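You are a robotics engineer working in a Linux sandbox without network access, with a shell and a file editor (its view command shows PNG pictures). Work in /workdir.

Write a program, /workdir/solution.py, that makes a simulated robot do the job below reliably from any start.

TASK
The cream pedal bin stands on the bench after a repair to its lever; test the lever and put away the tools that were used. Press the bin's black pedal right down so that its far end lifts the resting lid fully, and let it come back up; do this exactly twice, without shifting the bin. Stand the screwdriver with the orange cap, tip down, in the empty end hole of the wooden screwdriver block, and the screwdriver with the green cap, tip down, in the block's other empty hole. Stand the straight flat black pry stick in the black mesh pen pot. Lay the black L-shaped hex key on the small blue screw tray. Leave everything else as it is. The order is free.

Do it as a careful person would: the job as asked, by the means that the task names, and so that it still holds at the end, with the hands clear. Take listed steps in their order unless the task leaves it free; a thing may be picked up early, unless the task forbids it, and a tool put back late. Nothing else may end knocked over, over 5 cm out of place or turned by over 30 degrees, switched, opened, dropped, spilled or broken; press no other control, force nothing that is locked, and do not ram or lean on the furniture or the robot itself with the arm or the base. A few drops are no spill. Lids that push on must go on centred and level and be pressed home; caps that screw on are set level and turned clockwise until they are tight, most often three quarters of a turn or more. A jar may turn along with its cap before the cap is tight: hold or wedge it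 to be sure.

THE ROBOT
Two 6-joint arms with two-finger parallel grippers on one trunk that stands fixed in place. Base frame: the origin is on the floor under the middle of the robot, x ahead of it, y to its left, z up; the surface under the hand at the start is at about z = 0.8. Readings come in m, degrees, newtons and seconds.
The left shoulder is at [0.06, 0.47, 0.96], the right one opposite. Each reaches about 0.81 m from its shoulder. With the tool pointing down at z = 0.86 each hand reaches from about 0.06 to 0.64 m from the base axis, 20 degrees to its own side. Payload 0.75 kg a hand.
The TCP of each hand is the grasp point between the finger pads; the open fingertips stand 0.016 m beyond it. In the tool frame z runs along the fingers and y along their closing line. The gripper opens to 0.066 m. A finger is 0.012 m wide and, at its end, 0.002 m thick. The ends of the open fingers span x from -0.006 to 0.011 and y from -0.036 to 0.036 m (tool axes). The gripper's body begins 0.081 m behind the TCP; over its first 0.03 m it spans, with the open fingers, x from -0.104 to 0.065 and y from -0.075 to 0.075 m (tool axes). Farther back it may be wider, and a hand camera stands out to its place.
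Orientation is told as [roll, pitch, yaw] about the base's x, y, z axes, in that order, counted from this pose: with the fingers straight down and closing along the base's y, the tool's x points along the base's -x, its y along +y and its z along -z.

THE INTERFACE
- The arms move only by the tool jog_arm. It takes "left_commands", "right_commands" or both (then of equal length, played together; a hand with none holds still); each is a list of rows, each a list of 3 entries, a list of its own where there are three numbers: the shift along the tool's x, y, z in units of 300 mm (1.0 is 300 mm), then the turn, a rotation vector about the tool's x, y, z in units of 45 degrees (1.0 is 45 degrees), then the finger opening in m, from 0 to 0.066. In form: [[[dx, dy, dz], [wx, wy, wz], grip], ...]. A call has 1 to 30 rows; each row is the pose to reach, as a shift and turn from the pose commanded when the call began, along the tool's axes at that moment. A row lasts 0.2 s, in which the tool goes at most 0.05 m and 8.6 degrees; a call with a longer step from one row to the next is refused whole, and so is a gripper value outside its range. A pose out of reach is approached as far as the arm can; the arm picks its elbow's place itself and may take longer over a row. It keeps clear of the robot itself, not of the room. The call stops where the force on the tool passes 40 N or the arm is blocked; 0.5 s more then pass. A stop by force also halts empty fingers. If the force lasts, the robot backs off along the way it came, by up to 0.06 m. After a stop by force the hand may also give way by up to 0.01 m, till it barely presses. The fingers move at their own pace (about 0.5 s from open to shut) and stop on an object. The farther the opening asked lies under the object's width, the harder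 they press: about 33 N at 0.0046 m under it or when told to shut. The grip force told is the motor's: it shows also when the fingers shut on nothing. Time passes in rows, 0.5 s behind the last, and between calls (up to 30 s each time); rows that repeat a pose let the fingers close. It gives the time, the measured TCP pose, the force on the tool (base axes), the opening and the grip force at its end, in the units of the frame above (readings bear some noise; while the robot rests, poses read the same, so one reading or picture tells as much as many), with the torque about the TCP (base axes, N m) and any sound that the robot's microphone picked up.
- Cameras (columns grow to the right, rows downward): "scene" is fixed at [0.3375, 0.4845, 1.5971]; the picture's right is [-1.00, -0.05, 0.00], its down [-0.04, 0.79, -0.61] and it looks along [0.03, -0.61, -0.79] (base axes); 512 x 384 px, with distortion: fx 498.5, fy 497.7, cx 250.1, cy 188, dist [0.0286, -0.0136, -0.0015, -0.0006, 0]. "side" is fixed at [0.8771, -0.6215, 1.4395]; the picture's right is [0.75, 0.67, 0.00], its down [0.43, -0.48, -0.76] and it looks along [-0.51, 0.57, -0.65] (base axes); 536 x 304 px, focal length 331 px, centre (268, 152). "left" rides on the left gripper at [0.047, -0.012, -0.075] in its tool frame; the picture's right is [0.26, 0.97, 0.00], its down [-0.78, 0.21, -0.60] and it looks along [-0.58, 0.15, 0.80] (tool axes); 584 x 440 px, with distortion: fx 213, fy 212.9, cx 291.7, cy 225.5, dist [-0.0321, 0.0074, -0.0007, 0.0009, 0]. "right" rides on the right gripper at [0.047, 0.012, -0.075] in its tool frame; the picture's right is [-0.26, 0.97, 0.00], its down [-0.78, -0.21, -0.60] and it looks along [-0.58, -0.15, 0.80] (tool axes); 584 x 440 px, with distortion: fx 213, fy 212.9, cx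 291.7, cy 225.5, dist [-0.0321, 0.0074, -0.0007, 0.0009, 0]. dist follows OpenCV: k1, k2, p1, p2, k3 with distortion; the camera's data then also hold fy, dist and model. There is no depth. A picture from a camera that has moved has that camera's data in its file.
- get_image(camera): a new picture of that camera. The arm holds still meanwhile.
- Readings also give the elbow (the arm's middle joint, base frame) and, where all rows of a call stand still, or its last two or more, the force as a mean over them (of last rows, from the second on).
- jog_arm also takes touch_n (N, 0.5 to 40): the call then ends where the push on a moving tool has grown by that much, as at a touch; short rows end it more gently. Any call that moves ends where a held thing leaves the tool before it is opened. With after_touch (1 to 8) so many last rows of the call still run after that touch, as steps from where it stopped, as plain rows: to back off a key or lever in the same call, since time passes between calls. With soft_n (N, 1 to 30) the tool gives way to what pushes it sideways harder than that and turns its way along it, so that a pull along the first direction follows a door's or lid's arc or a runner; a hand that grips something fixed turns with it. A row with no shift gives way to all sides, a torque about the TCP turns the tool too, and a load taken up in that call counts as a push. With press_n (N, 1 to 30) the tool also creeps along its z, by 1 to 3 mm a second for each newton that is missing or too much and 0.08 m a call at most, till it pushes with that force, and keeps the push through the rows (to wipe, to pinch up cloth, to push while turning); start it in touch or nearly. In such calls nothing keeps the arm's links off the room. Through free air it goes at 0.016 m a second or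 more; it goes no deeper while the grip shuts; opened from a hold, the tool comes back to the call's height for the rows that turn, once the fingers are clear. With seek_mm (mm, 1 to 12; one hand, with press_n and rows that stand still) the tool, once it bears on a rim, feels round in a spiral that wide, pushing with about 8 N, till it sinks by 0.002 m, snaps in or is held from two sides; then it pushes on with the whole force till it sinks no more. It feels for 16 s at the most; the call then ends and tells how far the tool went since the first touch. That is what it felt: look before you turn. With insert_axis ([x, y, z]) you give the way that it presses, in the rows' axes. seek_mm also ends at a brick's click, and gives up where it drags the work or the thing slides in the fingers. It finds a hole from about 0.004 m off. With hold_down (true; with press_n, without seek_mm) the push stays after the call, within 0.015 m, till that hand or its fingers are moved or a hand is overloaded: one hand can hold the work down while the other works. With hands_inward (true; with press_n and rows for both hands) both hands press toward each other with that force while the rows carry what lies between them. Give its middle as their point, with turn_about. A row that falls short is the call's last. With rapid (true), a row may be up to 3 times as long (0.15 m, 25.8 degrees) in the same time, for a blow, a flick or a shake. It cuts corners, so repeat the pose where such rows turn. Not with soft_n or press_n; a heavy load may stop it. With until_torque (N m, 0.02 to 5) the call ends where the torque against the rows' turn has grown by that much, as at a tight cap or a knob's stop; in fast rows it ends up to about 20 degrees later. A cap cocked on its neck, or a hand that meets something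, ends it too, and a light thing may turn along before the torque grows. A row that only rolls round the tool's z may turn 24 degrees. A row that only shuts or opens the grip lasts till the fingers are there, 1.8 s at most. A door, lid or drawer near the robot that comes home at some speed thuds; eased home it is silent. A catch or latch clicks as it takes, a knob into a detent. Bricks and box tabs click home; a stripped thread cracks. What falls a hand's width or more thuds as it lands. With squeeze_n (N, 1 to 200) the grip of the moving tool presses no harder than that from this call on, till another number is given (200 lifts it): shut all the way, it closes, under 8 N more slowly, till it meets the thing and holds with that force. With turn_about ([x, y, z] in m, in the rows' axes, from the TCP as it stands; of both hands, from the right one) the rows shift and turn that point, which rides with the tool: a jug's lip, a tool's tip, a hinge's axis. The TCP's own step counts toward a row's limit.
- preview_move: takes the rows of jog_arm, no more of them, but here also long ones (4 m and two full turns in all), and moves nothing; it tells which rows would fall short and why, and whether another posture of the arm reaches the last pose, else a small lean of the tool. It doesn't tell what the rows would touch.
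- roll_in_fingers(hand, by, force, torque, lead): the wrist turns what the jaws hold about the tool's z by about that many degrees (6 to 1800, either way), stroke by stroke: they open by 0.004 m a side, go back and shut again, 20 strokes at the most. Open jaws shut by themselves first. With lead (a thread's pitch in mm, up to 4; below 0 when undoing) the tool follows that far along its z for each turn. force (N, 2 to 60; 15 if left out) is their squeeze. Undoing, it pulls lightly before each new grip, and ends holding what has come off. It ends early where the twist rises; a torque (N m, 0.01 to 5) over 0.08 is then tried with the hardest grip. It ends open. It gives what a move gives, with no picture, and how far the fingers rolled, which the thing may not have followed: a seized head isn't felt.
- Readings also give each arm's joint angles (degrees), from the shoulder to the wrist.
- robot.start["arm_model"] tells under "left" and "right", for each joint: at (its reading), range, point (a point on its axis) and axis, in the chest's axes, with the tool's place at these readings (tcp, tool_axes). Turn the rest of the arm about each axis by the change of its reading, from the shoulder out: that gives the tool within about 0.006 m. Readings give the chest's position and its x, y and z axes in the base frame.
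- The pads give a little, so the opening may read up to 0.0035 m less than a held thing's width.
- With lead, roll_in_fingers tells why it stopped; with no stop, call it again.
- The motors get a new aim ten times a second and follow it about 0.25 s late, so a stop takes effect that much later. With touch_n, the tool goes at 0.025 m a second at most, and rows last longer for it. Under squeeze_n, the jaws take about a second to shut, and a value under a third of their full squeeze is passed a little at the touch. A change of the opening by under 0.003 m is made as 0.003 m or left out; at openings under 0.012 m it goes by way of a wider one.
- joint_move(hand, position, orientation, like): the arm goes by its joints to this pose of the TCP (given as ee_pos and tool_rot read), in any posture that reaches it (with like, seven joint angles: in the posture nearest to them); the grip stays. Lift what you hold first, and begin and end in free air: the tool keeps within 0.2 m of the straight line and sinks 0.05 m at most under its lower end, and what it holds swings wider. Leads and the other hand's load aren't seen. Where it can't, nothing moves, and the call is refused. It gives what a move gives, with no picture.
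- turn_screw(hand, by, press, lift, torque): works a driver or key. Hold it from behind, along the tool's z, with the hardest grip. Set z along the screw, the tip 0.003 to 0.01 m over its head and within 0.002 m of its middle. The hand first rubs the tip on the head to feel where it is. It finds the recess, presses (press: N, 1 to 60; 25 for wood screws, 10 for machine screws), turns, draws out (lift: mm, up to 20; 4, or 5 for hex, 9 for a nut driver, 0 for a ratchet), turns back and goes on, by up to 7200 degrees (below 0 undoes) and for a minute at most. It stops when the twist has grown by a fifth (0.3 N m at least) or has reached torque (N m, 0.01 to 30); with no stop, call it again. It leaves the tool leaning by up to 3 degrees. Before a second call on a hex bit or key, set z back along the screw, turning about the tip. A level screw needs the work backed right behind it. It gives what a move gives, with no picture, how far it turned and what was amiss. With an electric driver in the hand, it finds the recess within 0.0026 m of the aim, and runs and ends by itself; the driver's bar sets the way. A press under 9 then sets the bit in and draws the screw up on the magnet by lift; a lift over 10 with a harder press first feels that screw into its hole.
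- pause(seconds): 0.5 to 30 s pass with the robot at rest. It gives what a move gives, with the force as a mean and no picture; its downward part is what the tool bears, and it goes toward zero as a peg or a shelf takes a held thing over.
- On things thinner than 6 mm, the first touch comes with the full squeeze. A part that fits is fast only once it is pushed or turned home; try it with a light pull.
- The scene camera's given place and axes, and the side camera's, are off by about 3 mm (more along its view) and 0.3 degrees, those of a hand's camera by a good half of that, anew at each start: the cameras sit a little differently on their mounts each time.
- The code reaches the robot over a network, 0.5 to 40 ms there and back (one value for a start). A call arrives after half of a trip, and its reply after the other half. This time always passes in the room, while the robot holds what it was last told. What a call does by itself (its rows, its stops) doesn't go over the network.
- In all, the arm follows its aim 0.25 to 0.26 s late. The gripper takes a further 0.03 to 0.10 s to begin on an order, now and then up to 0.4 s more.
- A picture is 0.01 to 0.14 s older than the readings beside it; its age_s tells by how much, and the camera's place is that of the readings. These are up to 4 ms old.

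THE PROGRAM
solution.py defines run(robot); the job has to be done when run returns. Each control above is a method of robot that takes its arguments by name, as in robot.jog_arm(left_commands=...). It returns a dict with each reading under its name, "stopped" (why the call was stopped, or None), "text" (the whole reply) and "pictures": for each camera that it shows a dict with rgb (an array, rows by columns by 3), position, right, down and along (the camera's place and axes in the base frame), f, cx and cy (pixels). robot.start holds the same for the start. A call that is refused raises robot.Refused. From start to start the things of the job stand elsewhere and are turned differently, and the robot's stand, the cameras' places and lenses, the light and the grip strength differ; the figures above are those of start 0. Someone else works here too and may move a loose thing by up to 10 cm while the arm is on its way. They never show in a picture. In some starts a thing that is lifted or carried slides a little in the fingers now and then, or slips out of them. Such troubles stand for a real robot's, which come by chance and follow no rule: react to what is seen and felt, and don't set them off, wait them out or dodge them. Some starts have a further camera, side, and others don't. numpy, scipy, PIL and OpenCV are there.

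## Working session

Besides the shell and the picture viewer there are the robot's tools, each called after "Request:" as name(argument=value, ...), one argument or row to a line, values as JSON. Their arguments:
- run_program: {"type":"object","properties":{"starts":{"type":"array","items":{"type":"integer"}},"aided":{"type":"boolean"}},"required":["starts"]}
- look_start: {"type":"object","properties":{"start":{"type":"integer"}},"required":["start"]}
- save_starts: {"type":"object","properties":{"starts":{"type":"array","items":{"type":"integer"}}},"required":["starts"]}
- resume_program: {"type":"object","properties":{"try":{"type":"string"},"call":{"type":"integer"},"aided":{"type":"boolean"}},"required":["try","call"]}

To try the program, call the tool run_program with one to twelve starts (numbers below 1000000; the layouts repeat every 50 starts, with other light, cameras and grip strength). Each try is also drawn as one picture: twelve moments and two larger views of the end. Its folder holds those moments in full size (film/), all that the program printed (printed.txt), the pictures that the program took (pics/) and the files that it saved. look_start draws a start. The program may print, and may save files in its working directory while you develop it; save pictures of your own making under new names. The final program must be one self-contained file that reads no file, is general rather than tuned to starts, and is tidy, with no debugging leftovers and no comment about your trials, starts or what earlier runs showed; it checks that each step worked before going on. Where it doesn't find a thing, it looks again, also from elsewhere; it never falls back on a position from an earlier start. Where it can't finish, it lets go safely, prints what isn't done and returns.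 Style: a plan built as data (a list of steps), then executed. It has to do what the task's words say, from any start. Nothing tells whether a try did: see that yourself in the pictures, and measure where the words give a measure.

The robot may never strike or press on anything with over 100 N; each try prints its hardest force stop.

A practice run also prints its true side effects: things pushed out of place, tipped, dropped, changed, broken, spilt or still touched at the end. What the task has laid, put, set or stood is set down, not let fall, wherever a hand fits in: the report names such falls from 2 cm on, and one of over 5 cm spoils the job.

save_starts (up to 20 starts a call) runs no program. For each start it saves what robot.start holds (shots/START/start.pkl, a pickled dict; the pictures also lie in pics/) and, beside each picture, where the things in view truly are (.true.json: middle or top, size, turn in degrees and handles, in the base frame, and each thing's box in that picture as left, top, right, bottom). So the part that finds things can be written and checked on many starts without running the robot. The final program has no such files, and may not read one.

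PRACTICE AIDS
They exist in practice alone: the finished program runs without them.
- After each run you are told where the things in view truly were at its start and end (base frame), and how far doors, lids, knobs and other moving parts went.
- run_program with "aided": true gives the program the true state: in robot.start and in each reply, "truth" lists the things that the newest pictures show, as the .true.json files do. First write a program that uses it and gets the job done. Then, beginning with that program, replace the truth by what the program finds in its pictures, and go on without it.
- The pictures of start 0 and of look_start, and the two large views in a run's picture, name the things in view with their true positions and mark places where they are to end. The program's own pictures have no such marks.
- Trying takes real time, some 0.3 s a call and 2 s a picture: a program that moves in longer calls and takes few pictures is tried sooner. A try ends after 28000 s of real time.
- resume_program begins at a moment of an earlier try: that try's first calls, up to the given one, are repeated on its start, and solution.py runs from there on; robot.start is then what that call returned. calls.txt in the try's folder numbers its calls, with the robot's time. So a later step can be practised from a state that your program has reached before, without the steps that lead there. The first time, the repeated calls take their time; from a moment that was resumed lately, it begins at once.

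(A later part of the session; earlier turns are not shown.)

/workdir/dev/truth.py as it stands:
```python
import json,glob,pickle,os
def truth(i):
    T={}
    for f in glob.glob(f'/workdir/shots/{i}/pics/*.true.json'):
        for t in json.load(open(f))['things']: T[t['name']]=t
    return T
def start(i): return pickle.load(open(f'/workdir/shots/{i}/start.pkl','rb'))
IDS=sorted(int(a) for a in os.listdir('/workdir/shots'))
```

View /workdir/dev/s0.png

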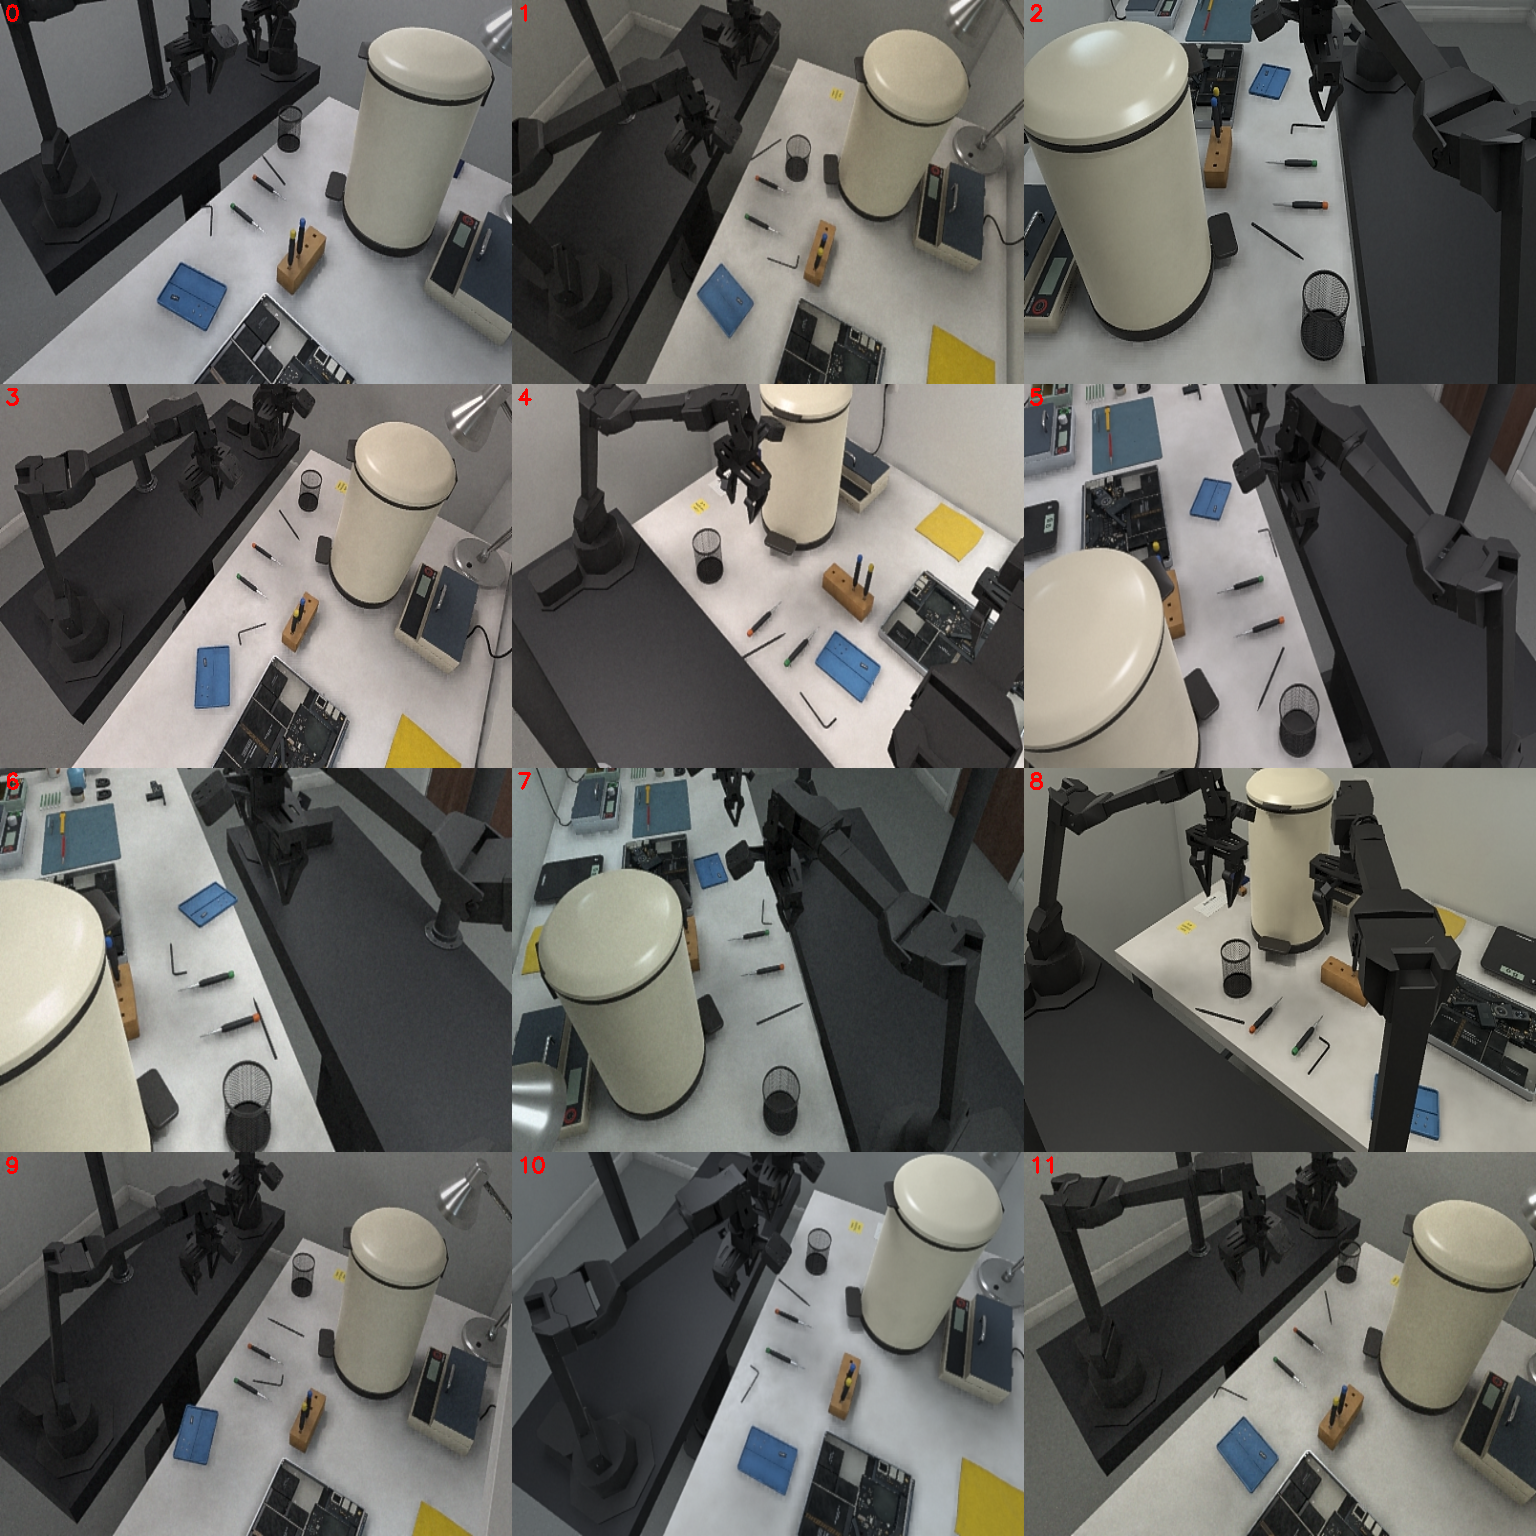

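```bash
cd /workdir; cat > dev/geo.py <<'E'
import numpy as np, cv2
from scipy.spatial.transform import Rotation as Rot
def K(p): return np.array([[p['f'],0,p['cx']],[0,p.get('fy',p['f']),p['cy']],[0,0,1.]])
def D(p): return np.array(p.get('dist',np.zeros(5)),float)
def Rc(p): return np.array([p['right'],p['down'],p['along']],float).T
def proj(p,X):
    X=np.atleast_2d(np.asarray(X,float)); Y=(X-p['position'])@Rc(p)
    return cv2.projectPoints(Y,np.zeros(3),np.zeros(3),K(p),D(p))[0].reshape(-1,2)
E
python3 - <<'E'
import sys; sys.path.insert(0,'dev')
from truth import *; from geo import *
for i in IDS:
    d=start(i)
    print(i,[(c,p['rgb'].shape[:2],round(p['f']),p.get('model'),np.round(D(p)[:2],3).tolist()) for c,p in d['pictures'].items() if c!='left'])
ims=[]
for i in [0,1,2,3,4,5]:
    d=start(i); T=truth(i)
    for c in ['left','right']:
        p=d['pictures'][c]; im=p['rgb'][:,:,::-1].copy()
        for n,t in T.items():
            u=proj(p,t.get('centre',t.get('top')))[0]
            cv2.drawMarker(im,(int(u[0]),int(u[1])),(0,0,255),0,8)
        ims.append(cv2.resize(im,(584,440)))
cv2.imwrite('dev/s0.png',np.vstack([np.hstack(ims[i:i+3]) for i in range(0,9,3)]))
E
```

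```text
0 [('scene', (384, 512), 498, 'radial', [0.029, -0.014]), ('right', (440, 584), 213, 'radial', [-0.032, 0.007]), ('side', (304, 536), 331, None, [0.0, 0.0])]
1 [('scene', (384, 512), 491, 'radial', [0.029, -0.014]), ('right', (440, 584), 213, 'radial', [-0.032, 0.007]), ('side', (304, 536), 304, None, [0.0, 0.0])]
2 [('scene', (384, 512), 493, 'radial', [0.029, -0.014]), ('right', (440, 584), 213, 'radial', [-0.032, 0.007]), ('side', (304, 536), 418, None, [0.0, 0.0])]
3 [('scene', (384, 512), 499, 'radial', [0.029, -0.014]), ('right', (440, 584), 213, 'radial', [-0.032, 0.007]), ('side', (304, 536), 303, None, [0.0, 0.0])]
4 [('scene', (384, 512), 429, 'radial', [0.029, -0.014]), ('right', (440, 584), 213, 'radial', [-0.032, 0.007]), ('side', (304, 536), 402, None, [0.0, 0.0])]
5 [('scene', (384, 512), 523, 'radial', [0.029, -0.014]), ('right', (440, 584), 213, 'radial', [-0.032, 0.007]), ('side', (304, 536), 389, None, [0.0, 0.0])]
6 [('scene', (384, 512), 388, 'radial', [0.029, -0.014]), ('right', (440, 584), 213, 'radial', [-0.032, 0.007]), ('side', (304, 536), 418, None, [0.0, 0.0])]
7 [('scene', (384, 512), 372, 'radial', [0.029, -0.014]), ('right', (440, 584), 213, 'radial', [-0.032, 0.007]), ('side', (304, 536), 366, None, [0.0, 0.0])]
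8 [('scene', (384, 512), 522, 'radial', [0.029, -0.014]), ('right', (440, 584), 213, 'radial', [-0.032, 0.007]), ('side', (304, 536), 418, None, [0.0, 0.0])]
9 [('scene', (384, 512), 487, 'radial', [0.029, -0.014]), ('right', (440, 584), 213, 'radial', [-0.032, 0.007]), ('side', (304, 536), 418, None, [0.0, 0.0])]
10 [('scene', (384, 512), 466, 'radial', [0.029, -0.014]), ('right', (440, 584), 213, 'radial', [-0.032, 0.007]), ('side', (304, 536), 321, None, [0.0, 0.0])]
11 [('scene', (384, 512), 443, 'radial', [0.029, -0.014]), ('right', (440, 584), 213, 'radial', [-0.032, 0.007]), ('side', (304, 536), 318, None, [0.0, 0.0])]
12 [('scene', (384, 512), 508, 'radial', [0.029, -0.014]), ('right', (440, 584), 213, 'radial', [-0.032, 0.007]), ('side', (304, 536), 412, None, [0.0, 0.0])]
13 [('scene', (384, 512), 478, 'radial', [0.029, -0.014]), ('right', (440, 584), 213, 'radial', [-0.032, 0.007]), ('side', (304, 536), 418, None, [0.0, 0.0])]
14 [('scene', (384, 512), 472, 'radial', [0.029, -0.014]), ('right', (440, 584), 213, 'radial', [-0.032, 0.007]), ('side', (304, 536), 346, None, [0.0, 0.0])]
15 [('scene', (384, 512), 506, 'radial', [0.029, -0.014]), ('right', (440, 584), 213, 'radial', [-0.032, 0.007]), ('side', (304, 536), 326, None, [0.0, 0.0])]
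16 [('scene', (384, 512), 523, 'radial', [0.029, -0.014]), ('right', (440, 584), 213, 'radial', [-0.032, 0.007]), ('side', (304, 536), 418, None, [0.0, 0.0])]
17 [('scene', (384, 512), 523, 'radial', [0.029, -0.014]), ('right', (440, 584), 213, 'radial', [-0.032, 0.007]), ('side', (304, 536), 314, None, [0.0, 0.0])]
18 [('scene', (384, 512), 380, 'radial', [0.029, -0.014]), ('right', (440, 584), 213, 'radial', [-0.032, 0.007]), ('side', (304, 536), 418, None, [0.0, 0.0])]
19 [('scene', (384, 512), 517, 'radial', [0.029, -0.014]), ('right', (440, 584), 213, 'radial', [-0.032, 0.007]), ('side', (304, 536), 418, None, [0.0, 0.0])]
20 [('scene', (384, 512), 478, 'radial', [0.029, -0.014]), ('right', (440, 584), 213, 'radial', [-0.032, 0.007]), ('side', (304, 536), 308, None, [0.0, 0.0])]
21 [('scene', (384, 512), 523, 'radial', [0.029, -0.014]), ('right', (440, 584), 213, 'radial', [-0.032, 0.007]), ('side', (304, 536), 418, None, [0.0, 0.0])]
22 [('scene', (384, 512), 523, 'radial', [0.029, -0.014]), ('right', (440, 584), 213, 'radial', [-0.032, 0.007]), ('side', (304, 536), 379, None, [0.0, 0.0])]
23 [('scene', (384, 512), 395, 'radial', [0.029, -0.014]), ('right', (440, 584), 213, 'radial', [-0.032, 0.007]), ('side', (304, 536), 367, None, [0.0, 0.0])]
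24 [('scene', (384, 512), 361, 'radial', [0.029, -0.014]), ('right', (440, 584), 213, 'radial', [-0.032, 0.007]), ('side', (304, 536), 418, None, [0.0, 0.0])]
25 [('scene', (384, 512), 523, 'radial', [0.029, -0.014]), ('right', (440, 584), 213, 'radial', [-0.032, 0.007]), ('side', (304, 536), 314, None, [0.0, 0.0])]
26 [('scene', (384, 512), 523, 'radial', [0.029, -0.014]), ('right', (440, 584), 213, 'radial', [-0.032, 0.007]), ('side', (304, 536), 394, None, [0.0, 0.0])]
27 [('scene', (384, 512), 477, 'radial', [0.029, -0.014]), ('right', (440, 584), 213, 'radial', [-0.032, 0.007]), ('side', (304, 536), 304, None, [0.0, 0.0])]
28 [('scene', (384, 512), 514, 'radial', [0.029, -0.014]), ('right', (440, 584), 213, 'radial', [-0.032, 0.007]), ('side', (304, 536), 334, None, [0.0, 0.0])]
29 [('scene', (384, 512), 523, 'radial', [0.029, -0.014]), ('right', (440, 584), 213, 'radial', [-0.032, 0.007]), ('side', (304, 536), 418, None, [0.0, 0.0])]
30 [('scene', (384, 512), 434, 'radial', [0.029, -0.014]), ('right', (440, 584), 213, 'radial', [-0.032, 0.007]), ('side', (304, 536), 350, None, [0.0, 0.0])]
31 [('scene', (384, 512), 523, 'radial', [0.029, -0.014]), ('right', (440, 584), 213, 'radial', [-0.032, 0.007]), ('side', (304, 536), 418, None, [0.0, 0.0])]
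32 [('scene', (384, 512), 496, 'radial', [0.029, -0.014]), ('right', (440, 584), 213, 'radial', [-0.032, 0.007]), ('side', (304, 536), 418, None, [0.0, 0.0])]
33 [('scene', (384, 512), 482, 'radial', [0.029, -0.014]), ('right', (440, 584), 213, 'radial', [-0.032, 0.007]), ('side', (304, 536), 291, None, [0.0, 0.0])]
34 [('scene', (384, 512), 394, 'radial', [0.029, -0.014]), ('right', (440, 584), 213, 'radial', [-0.032, 0.007]), ('side', (304, 536), 353, None, [0.0, 0.0])]
35 [('scene', (384, 512), 467, 'radial', [0.029, -0.014]), ('right', (440, 584), 213, 'radial', [-0.032, 0.007]), ('side', (304, 536), 417, None, [0.0, 0.0])]
36 [('scene', (384, 512), 479, 'radial', [0.029, -0.014]), ('right', (440, 584), 213, 'radial', [-0.032, 0.007]), ('side', (304, 536), 418, None, [0.0, 0.0])]
37 [('scene', (384, 512), 523, 'radial', [0.029, -0.014]), ('right', (440, 584), 213, 'radial', [-0.032, 0.007]), ('side', (304, 536), 418, None, [0.0, 0.0])]
38 [('scene', (384, 512), 417, 'radial', [0.029, -0.014]), ('right', (440, 584), 213, 'radial', [-0.032, 0.007]), ('side', (304, 536), 418, None, [0.0, 0.0])]
39 [('scene', (384, 512), 396, 'radial', [0.029, -0.014]), ('right', (440, 584), 213, 'radial', [-0.032, 0.007]), ('side', (304, 536), 418, None, [0.0, 0.0])]
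40 [('scene', (384, 512), 523, 'radial', [0.029, -0.014]), ('right', (440, 584), 213, 'radial', [-0.032, 0.007]), ('side', (304, 536), 342, None, [0.0, 0.0])]
41 [('scene', (384, 512), 438, 'radial', [0.029, -0.014]), ('right', (440, 584), 213, 'radial', [-0.032, 0.007]), ('side', (304, 536), 374, None, [0.0, 0.0])]
42 [('scene', (384, 512), 405, 'radial', [0.029, -0.014]), ('right', (440, 584), 213, 'radial', [-0.032, 0.007]), ('side', (304, 536), 410, None, [0.0, 0.0])]
43 [('scene', (384, 512), 523, 'radial', [0.029, -0.014]), ('right', (440, 584), 213, 'radial', [-0.032, 0.007]), ('side', (304, 536), 334, None, [0.0, 0.0])]
44 [('scene', (384, 512), 456, 'radial', [0.029, -0.014]), ('right', (440, 584), 213, 'radial', [-0.032, 0.007]), ('side', (304, 536), 325, None, [0.0, 0.0])]
45 [('scene', (384, 512), 523, 'radial', [0.029, -0.014]), ('right', (440, 584), 213, 'radial', [-0.032, 0.007]), ('side', (304, 536), 328, None, [0.0, 0.0])]
46 [('scene', (384, 512), 418, 'radial', [0.029, -0.014]), ('right', (440, 584), 213, 'radial', [-0.032, 0.007]), ('side', (304, 536), 418, None, [0.0, 0.0])]
47 [('scene', (384, 512), 471, 'radial', [0.029, -0.014]), ('right', (440, 584), 213, 'radial', [-0.032, 0.007]), ('side', (304, 536), 387, None, [0.0, 0.0])]
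48 [('scene', (384, 512), 493, 'radial', [0.029, -0.014]), ('right', (440, 584), 213, 'radial', [-0.032, 0.007]), ('side', (304, 536), 324, None, [0.0, 0.0])]
49 [('scene', (384, 512), 523, 'radial', [0.029, -0.014]), ('right', (440, 584), 213, 'radial', [-0.032, 0.007]), ('side', (304, 536), 317, None, [0.0, 0.0])]
50 [('scene', (384, 512), 523, 'radial', [0.029, -0.014]), ('right', (440, 584), 213, 'radial', [-0.032, 0.007]), ('side', (304, 536), 335, None, [0.0, 0.0])]
51 [('scene', (384, 512), 523, 'radial', [0.029, -0.014]), ('right', (440, 584), 213, 'radial', [-0.032, 0.007]), ('side', (304, 536), 384, None, [0.0, 0.0])]
52 [('scene', (384, 512), 523, 'radial', [0.029, -0.014]), ('right', (440, 584), 213, 'radial', [-0.032, 0.007]), ('side', (304, 536), 313, None, [0.0, 0.0])]
53 [('scene', (384, 512), 523, 'radial', [0.029, -0.014]), ('right', (440, 584), 213, 'radial', [-0.032, 0.007]), ('side', (304, 536), 336, None, [0.0, 0.0])]
54 [('scene', (384, 512), 458, 'radial', [0.029, -0.014]), ('right', (440, 584), 213, 'radial', [-0.032, 0.007]), ('side', (304, 536), 394, None, [0.0, 0.0])]
100 [('scene', (384, 512), 523, 'radial', [0.029, -0.014]), ('right', (440, 584), 213, 'radial', [-0.032, 0.007]), ('side', (304, 536), 310, None, [0.0, 0.0])]
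1002 [('scene', (384, 512), 369, 'radial', [0.029, -0.014]), ('right', (440, 584), 213, 'radial', [-0.032, 0.007]), ('side', (304, 536), 418, None, [0.0, 0.0])]
77777 [('scene', (384, 512), 484, 'radial', [0.029, -0.014]), ('right', (440, 584), 213, 'radial', [-0.032, 0.007]), ('side', (304, 536), 418, None, [0.0, 0.0])]
```

View /workdir/dev/s0.png

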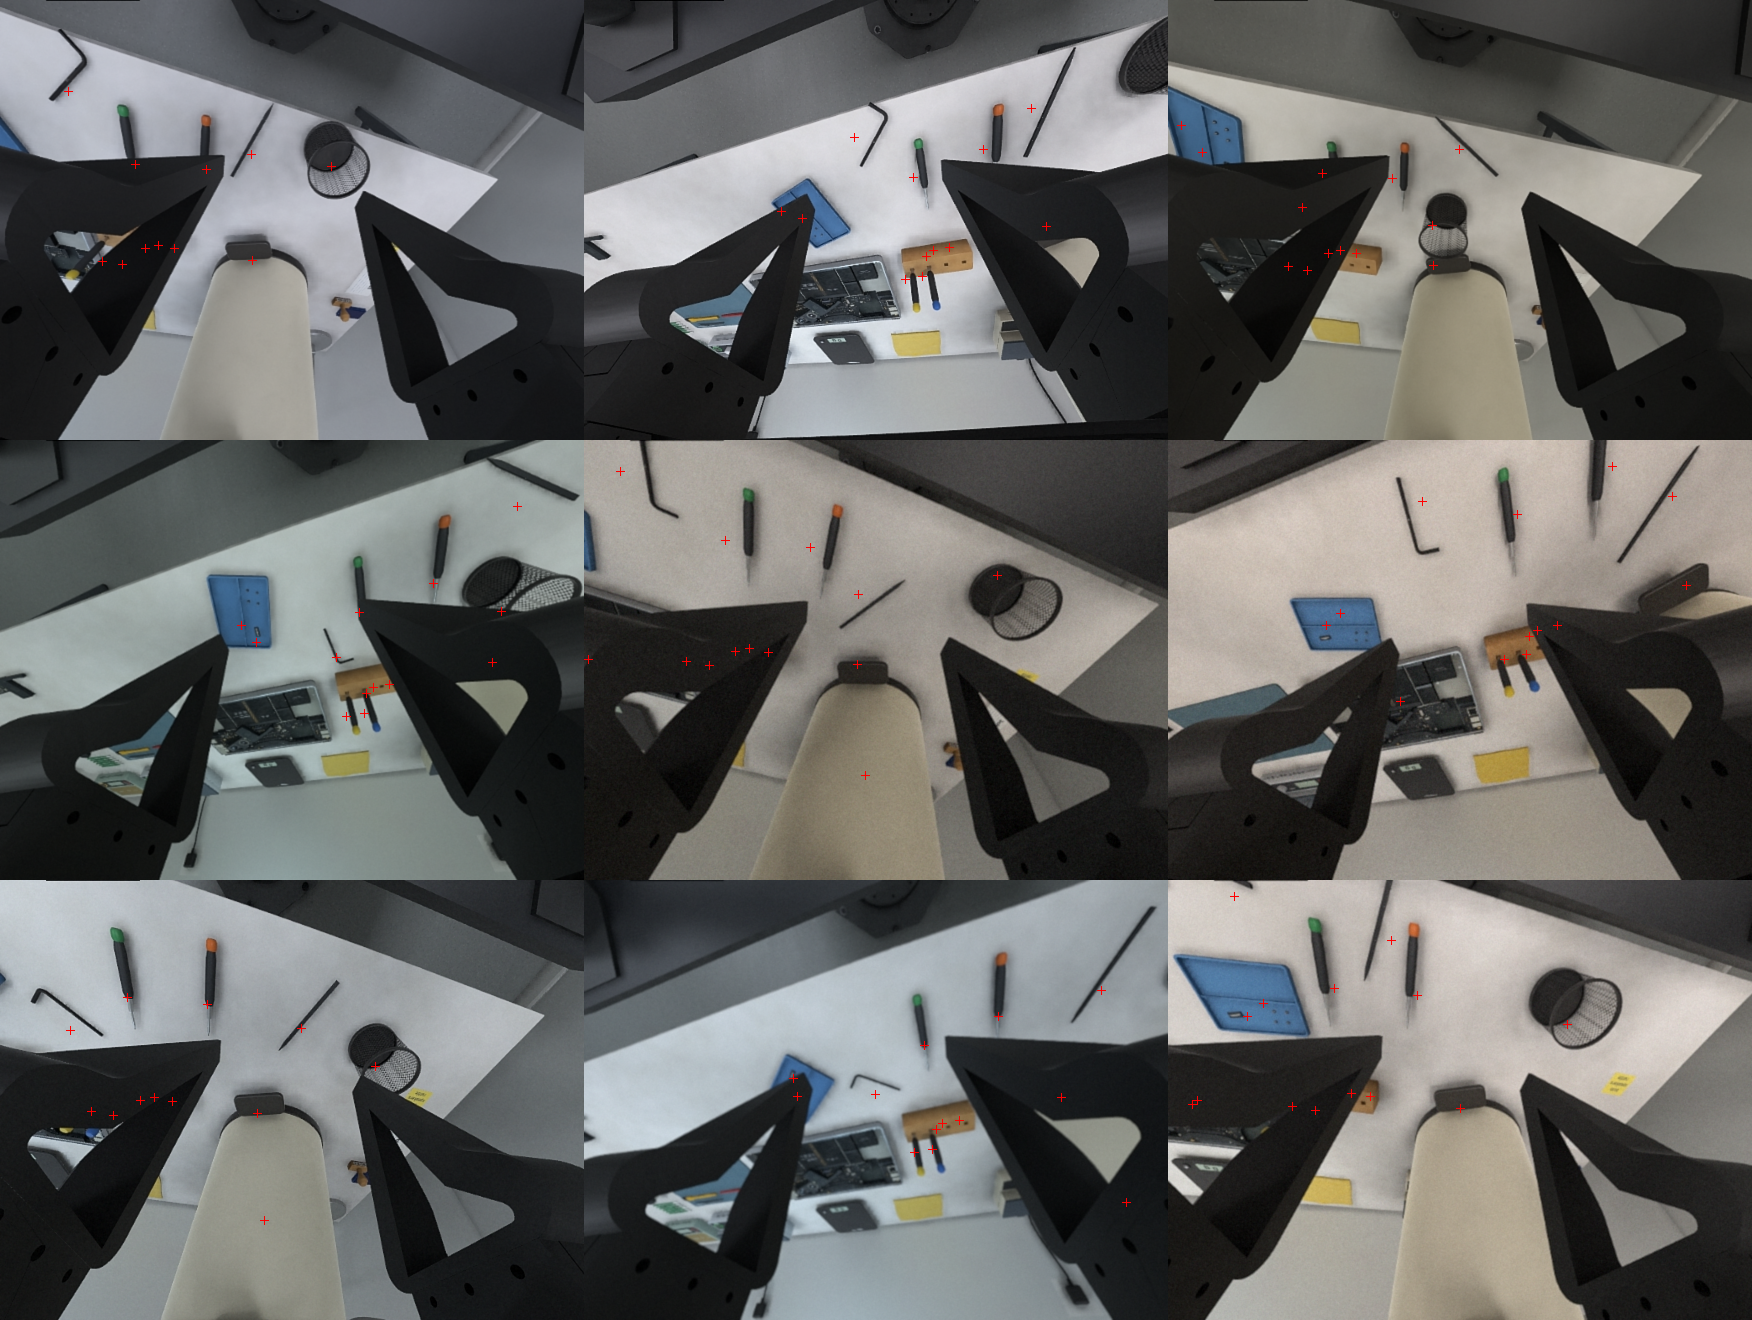

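```bash
cd /workdir; cat > dev/fitbox.py <<'E'
import numpy as np, itertools
from geo import *
from scipy.optimize import least_squares
def corners(t):
    c=np.array(t['centre']); s=np.array(t['size'])/2
    if t.get('tilt')==90: s=np.array([s[2],s[0],s[1]]); yaw=t['yaw']+90
    else: yaw=t['yaw']
    R=Rot.from_euler('z',yaw,degrees=True).as_matrix()
    return c+(np.array(list(itertools.product([-1,1],repeat=3)))*s)@R.T
def box(p,t):
    u=proj(p,corners(t)); return np.r_[u.min(0),u.max(0)]
def moved(p,x):
    q=dict(p); R=Rot.from_rotvec(x[:3]).as_matrix()@Rc(p)
    q['right'],q['down'],q['along']=R.T; q['position']=np.array(p['position'])+x[3:]
    return q
USE=('star driver','five point driver','nylon pry stick','screw tray','driver block','flat driver','cross driver','battery link')
def fit(p,things):
    th=[t for t in things if t['name'] in USE and 'box' in t]
    f=lambda x: np.concatenate([box(moved(p,x),t)-t['box'] for t in th]+[x[3:]/0.05])
    r=least_squares(f,np.zeros(6),loss='soft_l1',x_scale=0.01)
    return r.x,r.fun,len(th)
E
python3 - <<'E'
import sys; sys.path.insert(0,'dev')
from truth import *; from fitbox import *
np.set_printoptions(precision=1,suppress=True,linewidth=200)
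d=start(0)
for t in json.load(open('shots/0/pics/000_scene.true.json'))['things']:
    if 'size' in t and 'centre' in t: print(t['name'],box(d['pictures']['scene'],t)-t['box'])
for i in range(14):
    d=start(i)
    for c in ['scene','left','right']:
        p=d['pictures'][c]
        x,r,n=fit(p,json.load(open(f'shots/{i}/pics/000_{c}.true.json'))['things'])
        s=''
        if c!='scene':
            tcp=np.array(d[c+'_ee_pos']); e=p['position']+x[3:]+Rot.from_rotvec(x[:3]).apply(tcp-p['position'])-tcp
            s=e*1000
        print(i,c,n,'rot',np.degrees(x[:3]),'pos',x[3:]*1000,'rms %.2f'%np.sqrt(np.mean(r**2)),'tcp',s)
E
```

```text
star driver [-3.2 -1.7 -1.9  2.5]
five point driver [-3.  -0.9 -2.   2.3]
nylon pry stick [-1.7  0.9 -2.9  2.2]
pen pot [-8.8 -5.2  5.3  7.9]
hex key [-2.5 -5.6 -2.2  3.8]
screw tray [-3.   0.8  2.2  2.4]
flat driver [-2.8  0.8  2.5 14.3]
cross driver [-2.8  1.1  3.3 14.4]
battery link [-2.9  2.3 -2.4  2.3]
driver block [-2.5  0.7 -1.9  1.7]
0 scene 8 rot [ 0.6  0.1 -0. ] pos [ 6.3 -3.3  6.7] rms 3.45 tcp 
0 left 6 rot [-9.7 15.4 -3.1] pos [120.2  86.6  33.7] rms 17.70 tcp [98.7 70.9 22.8]
0 right 7 rot [-3.1  2.2 -0.7] pos [7.8 4.8 6.8] rms 5.80 tcp [4.8 0.1 5.9]
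1 scene 8 rot [0.7 0.3 0.4] pos [ 4.8 -4.7  6.9] rms 4.13 tcp 
1 left 5 rot [-1.4  0.1 -4.2] pos [0.5 2.6 8. ] rms 14.39 tcp [ 1.1 -2.8  7.6]
1 right 8 rot [-1.8 -2.7 -1.7] pos [ 2.   8.9 -0.6] rms 4.30 tcp [5.  5.1 2.1]
2 scene 7 rot [-0.2 -1.1 -0.5] pos [-9.   0.6 -9.9] rms 4.37 tcp 
2 left 4 rot [-17.4   1.6   1. ] pos [  2.2  81.8 -23.2] rms 15.92 tcp [  0.   59.2 -24.8]
2 right 8 rot [ 1.8  5.8 -0.3] pos [21.2 -0.   9.8] rms 7.22 tcp [13.2  2.2  5.1]
3 scene 8 rot [ 0.2  0.2 -0.4] pos [ 3.5 -6.8 -0.6] rms 3.97 tcp 
3 left 6 rot [-10.3   3.8  -5.8] pos [ 52.7  70.2 -20.7] rms 25.52 tcp [ 47.8  51.9 -24.2]
3 right 8 rot [-0.7 -0.7 -1.9] pos [7.5 9.3 3.4] rms 3.82 tcp [8.  6.8 4.2]
4 scene 7 rot [-0.1 -1.5  0.1] pos [-19.9  -1.2  25.7] rms 1.79 tcp 
4 left 6 rot [ 4.8  0.2 -2.5] pos [ 15.7 -11.2  20.8] rms 7.58 tcp [16.1 -6.9 22. ]
4 right 5 rot [-33.6  15.3 -13.3] pos [ 55.3 253.6 227.9] rms 22.99 tcp [ 27.1 203.7 241.7]
5 scene 8 rot [-0.5 -0.2 -0.1] pos [-0.5 -2.7  6.3] rms 2.78 tcp 
5 left 6 rot [-3.2  5.3 -2.1] pos [56.7 19.4 24.5] rms 20.06 tcp [49.9 13.4 19.8]
5 right 8 rot [ 0.1 -1.2 -0.9] pos [0.5 5.4 1.7] rms 4.93 tcp [1.8 4.8 2.7]
6 scene 8 rot [-0.3  0.7  0.2] pos [5.2 4.5 5.4] rms 3.14 tcp 
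6 left 7 rot [-1.9 10.3 -1.4] pos [61.7 29.  21.6] rms 23.57 tcp [47.8 25.4 14. ]
6 right 8 rot [-0.7  2.2 -2.9] pos [4.4 2.1 4.5] rms 5.03 tcp [ 0.7 -1.1  3. ]
7 scene 8 rot [-0.3 -0.3  0.1] pos [-6.8 11.2 10.2] rms 1.87 tcp 
7 left 5 rot [3.4 2.4 0.1] pos [ 13.2 -19.3  16.7] rms 19.36 tcp [ 10.  -14.7  15.9]
7 right 8 rot [-3.6 20.3  2.1] pos [127.9   9.    4.9] rms 22.24 tcp [99.5  5.1 -5.6]
8 scene 8 rot [-0.1  0.7 -0.2] pos [ 4.8 -2.3  2.7] rms 3.86 tcp 
8 left 6 rot [-13.4   3.8  -0.5] pos [16.3 69.1 -6. ] rms 16.54 tcp [11.1 50.5 -9.7]
8 right 8 rot [ 1.8 15.6  3. ] pos [100.7 -15.9  17.9] rms 14.79 tcp [ 79.1 -11.4   7.8]
9 scene 8 rot [ 0.4  0.2 -0.2] pos [ 1.2 -0.7  8.4] rms 3.68 tcp 
9 left 6 rot [-3.   2.2  0.8] pos [-2.   8.6  6.2] rms 12.79 tcp [-5.2  5.2  3.8]
9 right 8 rot [-2.4  0.8 -1.9] pos [7.4 4.6 2.1] rms 11.09 tcp [ 5.9 -0.1  2.1]
10 scene 8 rot [ 0.2 -0.  -0.2] pos [ 0.1 -7.4  8.6] rms 2.90 tcp 
10 left 5 rot [-3.8  1.4 -0.7] pos [ 2.4 12.5  5.7] rms 12.20 tcp [0.6 6.8 4. ]
10 right 8 rot [ 0.   1.  -4.9] pos [-0.6  8.1  2.3] rms 3.81 tcp [-3.2  4.3  1.5]
11 scene 7 rot [ 0.6  0.4 -0.4] pos [19.2 -2.4  7.2] rms 3.43 tcp 
11 left 8 rot [1.3 2.5 0.9] pos [12.5  0.3 20.3] rms 21.19 tcp [ 8.9  2.7 18.6]
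11 right 8 rot [ 2.4  6.9 -0. ] pos [ 38.5 -14.3  19. ] rms 4.05 tcp [ 29.  -11.1  13.5]
12 scene 8 rot [ 0.5 -0.1  0.6] pos [  2.2 -17.7  -3.8] rms 6.29 tcp 
12 left 7 rot [ 0.2 -1.6 -2.5] pos [-7.4 -9.9 14. ] rms 14.64 tcp [ -4.9 -11.6  15.3]
12 right 8 rot [ 2.3  7.9 -2.9] pos [44.9  0.3 15.4] rms 11.77 tcp [33.3  1.4  9.3]
13 scene 7 rot [-0.1 -0.4 -0.3] pos [-6.1  2.4 -7.7] rms 6.26 tcp 
13 left 5 rot [27.7 36.6  0.4] pos [ 285.7 -194.    37.2] rms 9.12 tcp [ 234.9 -155.7   38.5]
13 right 7 rot [ 2.2  4.3 -3.5] pos [ 7.3 -3.   9. ] rms 4.07 tcp [ 0.7 -2.7  5.3]
```

```bash
cd /workdir; cat > dev/probe_head.py <<'E'
import numpy as np, pickle, os, time, sys
from scipy.spatial.transform import Rotation as Rot
R0=np.diag([-1.,1,-1])
def rotm(rpy): return Rot.from_euler('xyz',rpy,degrees=True).as_matrix()@R0
def rpy(R): return Rot.from_matrix(R@R0.T).as_euler('xyz',degrees=True)
class Bot:
    def __init__(s,robot):
        s.r=robot; s.last=robot.start; s.log=[('start',robot.start)]
        s.cmd={h:s.pose(h) for h in('left','right')}; s.g={h:s.last[h+'_gripper_width'] if s.last[h+'_gripper_width']<0.065 else 0.066 for h in('left','right')}
    def pose(s,h): return np.array(s.last[h+'_ee_pos']),rotm(s.last[h+'_tool_rot'])
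    def rec(s,tag,o): s.last=o; s.log.append((tag,o)); return o
    def go(s,h,p=None,R=None,g=None,step=0.03,ang=6,hold=0,tag='',**kw):
        p0,Ra=s.cmd[h]; p=p0 if p is None else np.array(p,float); R=Ra if R is None else R
        if g is not None: s.g[h]=g
        d=Ra.T@(p-p0); w=Rot.from_matrix(Ra.T@R).as_rotvec()
        n=int(max(1,np.ceil(np.linalg.norm(d)/step),np.ceil(np.degrees(np.linalg.norm(w))/ang)))
        if n+hold>30:
            s.go(h,(p0+p)/2,Ra@Rot.from_rotvec(w/2).as_matrix(),g,step,ang,0,tag,**kw); return s.go(h,p,R,g,step,ang,hold,tag,**kw)
        rows=[[(d*min(k,n)/n/0.3).tolist(),(np.degrees(w)*min(k,n)/n/45).tolist(),s.g[h]] for k in range(1,n+1+hold)]
        o=s.rec(('go',h,tag,p,R),s.r.jog_arm(**{h+'_commands':rows},**kw)); s.cmd[h]=(p,R)
        q,Q=s.pose(h)
        print(tag,h,'t',o['clock'],'err',np.round((q-p)*1000,1),np.round(Rot.from_matrix(Q@R.T).as_rotvec(degrees=True),1),'F',o[h+'_ft_force'],'w',o[h+'_gripper_width'],'q',o[h+'_joint angles'],'stop',o['stopped'],list(o.get('pictures',{})))
        return o
    def pic(s,c,tag=''): return s.rec(('pic',c,tag),s.r.get_image(camera=c))
    def save(s): pickle.dump(s.log,open('log.pkl','wb'))
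E
cat dev/probe_head.py > solution.py; cat >> solution.py <<'E'
def run(robot):
    print(os.getcwd(), os.path.exists('/workdir/dev'), sys.version, [a for a in dir(robot) if not a.startswith('__')])
    b=Bot(robot)
    try:
        o=b.go('left',[0.25,0.40,1.08],rotm([0,0,0])); print(o['text']); print(o.keys())
        o=b.pic('scene'); print(o['text'])
        o=robot.preview_move(right_commands=[[[0,0,0],[0,0,0],0.066]]); print(o)
        o=robot.preview_move(right_commands=[[[-1.5,0,0],[0,0,0],0.066]]); print(o)
        o=robot.preview_move(right_commands=[[[0.6,0,0.9],[0,0,0],0.066]]); print(o)
        for p,r in [([0.40,-0.15,1.0],[0,0,0]),([0.45,-0.15,0.95],[0,0,0]),([0.45,-0.25,0.95],[0,0,0]),([0.45,-0.15,0.95],[0,0,0]),([0.45,-0.05,0.95],[0,0,0]),([0.45,-0.15,0.95],[0,0,0]),
                    ([0.40,-0.15,0.87],[0,0,0]),([0.40,-0.15,0.95],[0,0,45]),([0.40,-0.15,0.95],[0,0,90]),([0.40,-0.15,0.95],[0,0,135]),([0.35,-0.15,0.95],[0,0,179]),([0.40,-0.15,0.95],[0,0,90]),([0.40,-0.15,0.95],[0,0,0]),
                    ([0.40,-0.15,0.95],[0,0,-45]),([0.45,-0.15,0.95],[0,-30,0]),([0.52,-0.15,0.93],[0,-30,0]),([0.52,-0.15,0.93],[0,0,20])]:
            b.go('right',p,rotm(r)); b.pic('right')
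        b.pic('scene'); b.pic('side')
    finally: b.save()
E
```

```text
(no output)
```

Request:
run_program(
  starts=[0],
  aided=true,
)

```text
start 0: the program ran to its end; ended at 37 s after 41 calls; force stops 0; side effects: none; picture: runs/004_start0/film.png
truly, at the start (base frame, m): star driver middle [0.402, -0.03, 0.807], turned -90.0 degrees; orange driver's hole top [0.61, -0.096, 0.805], turned -90.0 degrees; five point driver middle [0.422, -0.15, 0.807], turned -90.0 degrees; green driver's hole top [0.61, -0.132, 0.805], turned -90.0 degrees; nylon pry stick middle [0.359, 0.04, 0.802], turned 162.0 degrees; pen pot middle [0.329, 0.165, 0.849], turned -157.0 degrees; hex key middle [0.332, -0.23, 0.802], turned 136.0 degrees; screw tray middle [0.455, -0.382, 0.804], turned -163.0 degrees; pedal middle [0.569, 0.079, 0.839], turned to -0.0 degrees (shut 0.0, open 6.0); flat driver middle [0.611, -0.204, 0.872], turned -90.0 degrees; cross driver middle [0.611, -0.168, 0.872], turned -90.0 degrees; battery link middle [0.429, -0.415, 0.804], turned -155.0 degrees; driver block middle [0.61, -0.15, 0.821], turned -90.0 degrees; pedal bin lid middle [0.709, 0.129, 1.163], turned to -0.0 degrees (shut 0.0, open 94.0)
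truly, at the end (base frame, m): star driver middle [0.402, -0.03, 0.807], turned -90.0 degrees; orange driver's hole top [0.61, -0.096, 0.805], turned -90.0 degrees; five point driver middle [0.422, -0.15, 0.807], turned -90.0 degrees; green driver's hole top [0.61, -0.132, 0.805], turned -90.0 degrees; nylon pry stick middle [0.359, 0.04, 0.802], turned 162.0 degrees; pen pot middle [0.329, 0.165, 0.849], turned -157.0 degrees; hex key middle [0.332, -0.23, 0.802], turned 136.0 degrees; screw tray middle [0.455, -0.382, 0.804], turned -163.0 degrees; pedal middle [0.569, 0.079, 0.839], turned to -0.0 degrees (shut 0.0, open 6.0); cross driver middle [0.611, -0.168, 0.872], turned -90.0 degrees; flat driver middle [0.611, -0.204, 0.872], turned -90.0 degrees; driver block middle [0.61, -0.15, 0.821], turned -90.0 degrees; board screw middle [0.503, -0.382, 0.805], turned -163.0 degrees; board screw middle [0.485, -0.388, 0.805], turned -123.0 degrees; board screw middle [0.504, -0.399, 0.805], turned -83.0 degrees; board screw middle [0.486, -0.404, 0.805], turned -43.0 degrees
truly, parts that move: pedal turns from 0 (shut) to 6 (open) degrees: -0 at the start, -0 to -0 on the way, -0 at the end; pedal bin lid turns from 0 (shut) to 94 (open) degrees: -0 at the start, -0 to -0 on the way, -0 at the end; laptop lid turns from 0 (shut) to 125 (open) degrees: -0 at the start, -0 to -0 on the way, -0 at the end
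block', 'centre': [0.61, -0.15, 0.821], 'size': [0.144, 0.052, 0.042], 'yaw': -90.0, 'tilt': 0, 'foot_top_z': [0.8, 0.842]}], 'pictures': {}}
 right t 4.5 err [-3.3 -1.8  2.4] [-0.2  0.5  0.1] F [-14.2, -13.3, -5.1] w 0.0661 q [43.3, 21.6, 0.0, 71.3, 0.2, 87.7, 43.1] stop None []
 right t 5.7 err [-3.1 -1.2  2.4] [-0.3  0.6  0.1] F [-17.5, -13.2, -3.2] w 0.0661 q [39.4, 31.0, 0.0, 65.6, 0.2, 84.1, 39.2] stop None []
 right t 7.1 err [ 0.1  2.3 -9.5] [-0.6  1.6  0.1] F [18.3, 11.4, 1.2] w 0.0661 q [29.6, 21.5, 0.0, 83.5, 0.3, 76.8, 29.4] stop None []
 right t 8.5 err [ 0.3 -2.2  1.1] [0.1 0.2 0.2] F [-16.8, -14.2, -4.7] w 0.0661 q [39.1, 31.1, 0.0, 65.7, 0.2, 83.4, 38.8] stop None []
 right t 10.1 err [1.3 0.1 3.7] [0.3 0.  0.2] F [-11.6, -12.8, -1.8] w 0.0661 q [47.0, 57.2, 0.0, 17.1, 0.2, 105.5, 46.8] stop None []
 right t 11.5 err [ -0.4   1.3 -14.3] [-1.2  1.8  0.1] F [19.3, 15.4, 2.3] w 0.0661 q [39.4, 33.6, 0.0, 64.4, 0.2, 84.2, 39.3] stop None []
 right t 12.9 err [ -1.3  -1.4 -10.1] [-1.   1.3  0.1] F [15.4, 13.4, -2.5] w 0.0661 q [43.2, 29.8, 0.0, 86.0, 0.2, 65.8, 42.9] stop None []
 right t 15.1 err [ -2.2  -1.9 -15.1] [-1.5  1.6 -0.3] F [-1.8, -0.9, -8.8] w 0.0661 q [43.2, 24.9, 0.0, 79.0, 0.1, 78.3, -1.6] stop None []
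 right t 17.3 err [ -0.9  -1.2 -12.7] [-1.2  1.3 -0.4] F [6.1, 6.7, -3.3] w 0.0661 q [43.2, 24.9, 0.0, 78.6, 0.0, 78.3, -46.4] stop None []
 right t 19.5 err [ -0.8  -0.8 -12. ] [-1.1  1.3 -0.1] F [7.1, 7.4, -2.6] w 0.0661 q [43.2, 24.8, 0.0, 78.6, 0.1, 78.3, -91.7] stop None []
 right t 21.6 err [ 1.8  0.9 -8.5] [-1.   1.  -0.5] F [13.6, 14.4, 0.9] w 0.0661 q [47.7, 18.3, 0.0, 88.1, 0.1, 74.9, -130.9] stop None []
 right t 25.2 err [-2.4  0.3  2.2] [0.2 0.  0.6] F [-14.7, -12.4, -4.8] w 0.0661 q [43.4, 22.9, 0.0, 78.9, 0.1, 78.2, -47.2] stop None []
 right t 28.9 err [-0.7 -0.6  2.1] [0.  0.  0.4] F [-8.8, -9.4, -2.5] w 0.0661 q [43.2, 23.1, 0.0, 78.7, 0.1, 78.3, 42.8] stop None []
 right t 31.0 err [-1.  -0.1  2.1] [0.1 0.1 0.7] F [-6.2, -4.4, 0.4] w 0.0661 q [43.2, 23.1, 0.0, 78.6, 0.3, 78.3, 87.5] stop None []
 right t 33.4 err [  1.   -0.2 -11.5] [-0.6  1.3 -0.6] F [14.1, 14.6, -0.6] w 0.0661 q [47.6, 19.8, 0.0, 91.3, -27.3, 52.6, 61.7] stop None []
 right t 34.6 err [-2.3 -0.6  1.3] [ 0.3  0.2 -0. ] F [-14.2, -12.6, -2.4] w 0.0661 q [41.6, 28.1, 0.0, 79.7, -24.6, 51.5, 53.7] stop None []
 right t 36.4 err [-0.7  0.8  1.3] [ 0.1  0.  -0.1] F [-23.7, -16.5, -5.5] w 0.0661 q [34.9, 47.1, 0.0, 40.9, 0.1, 92.0, 14.9] stop None []
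```

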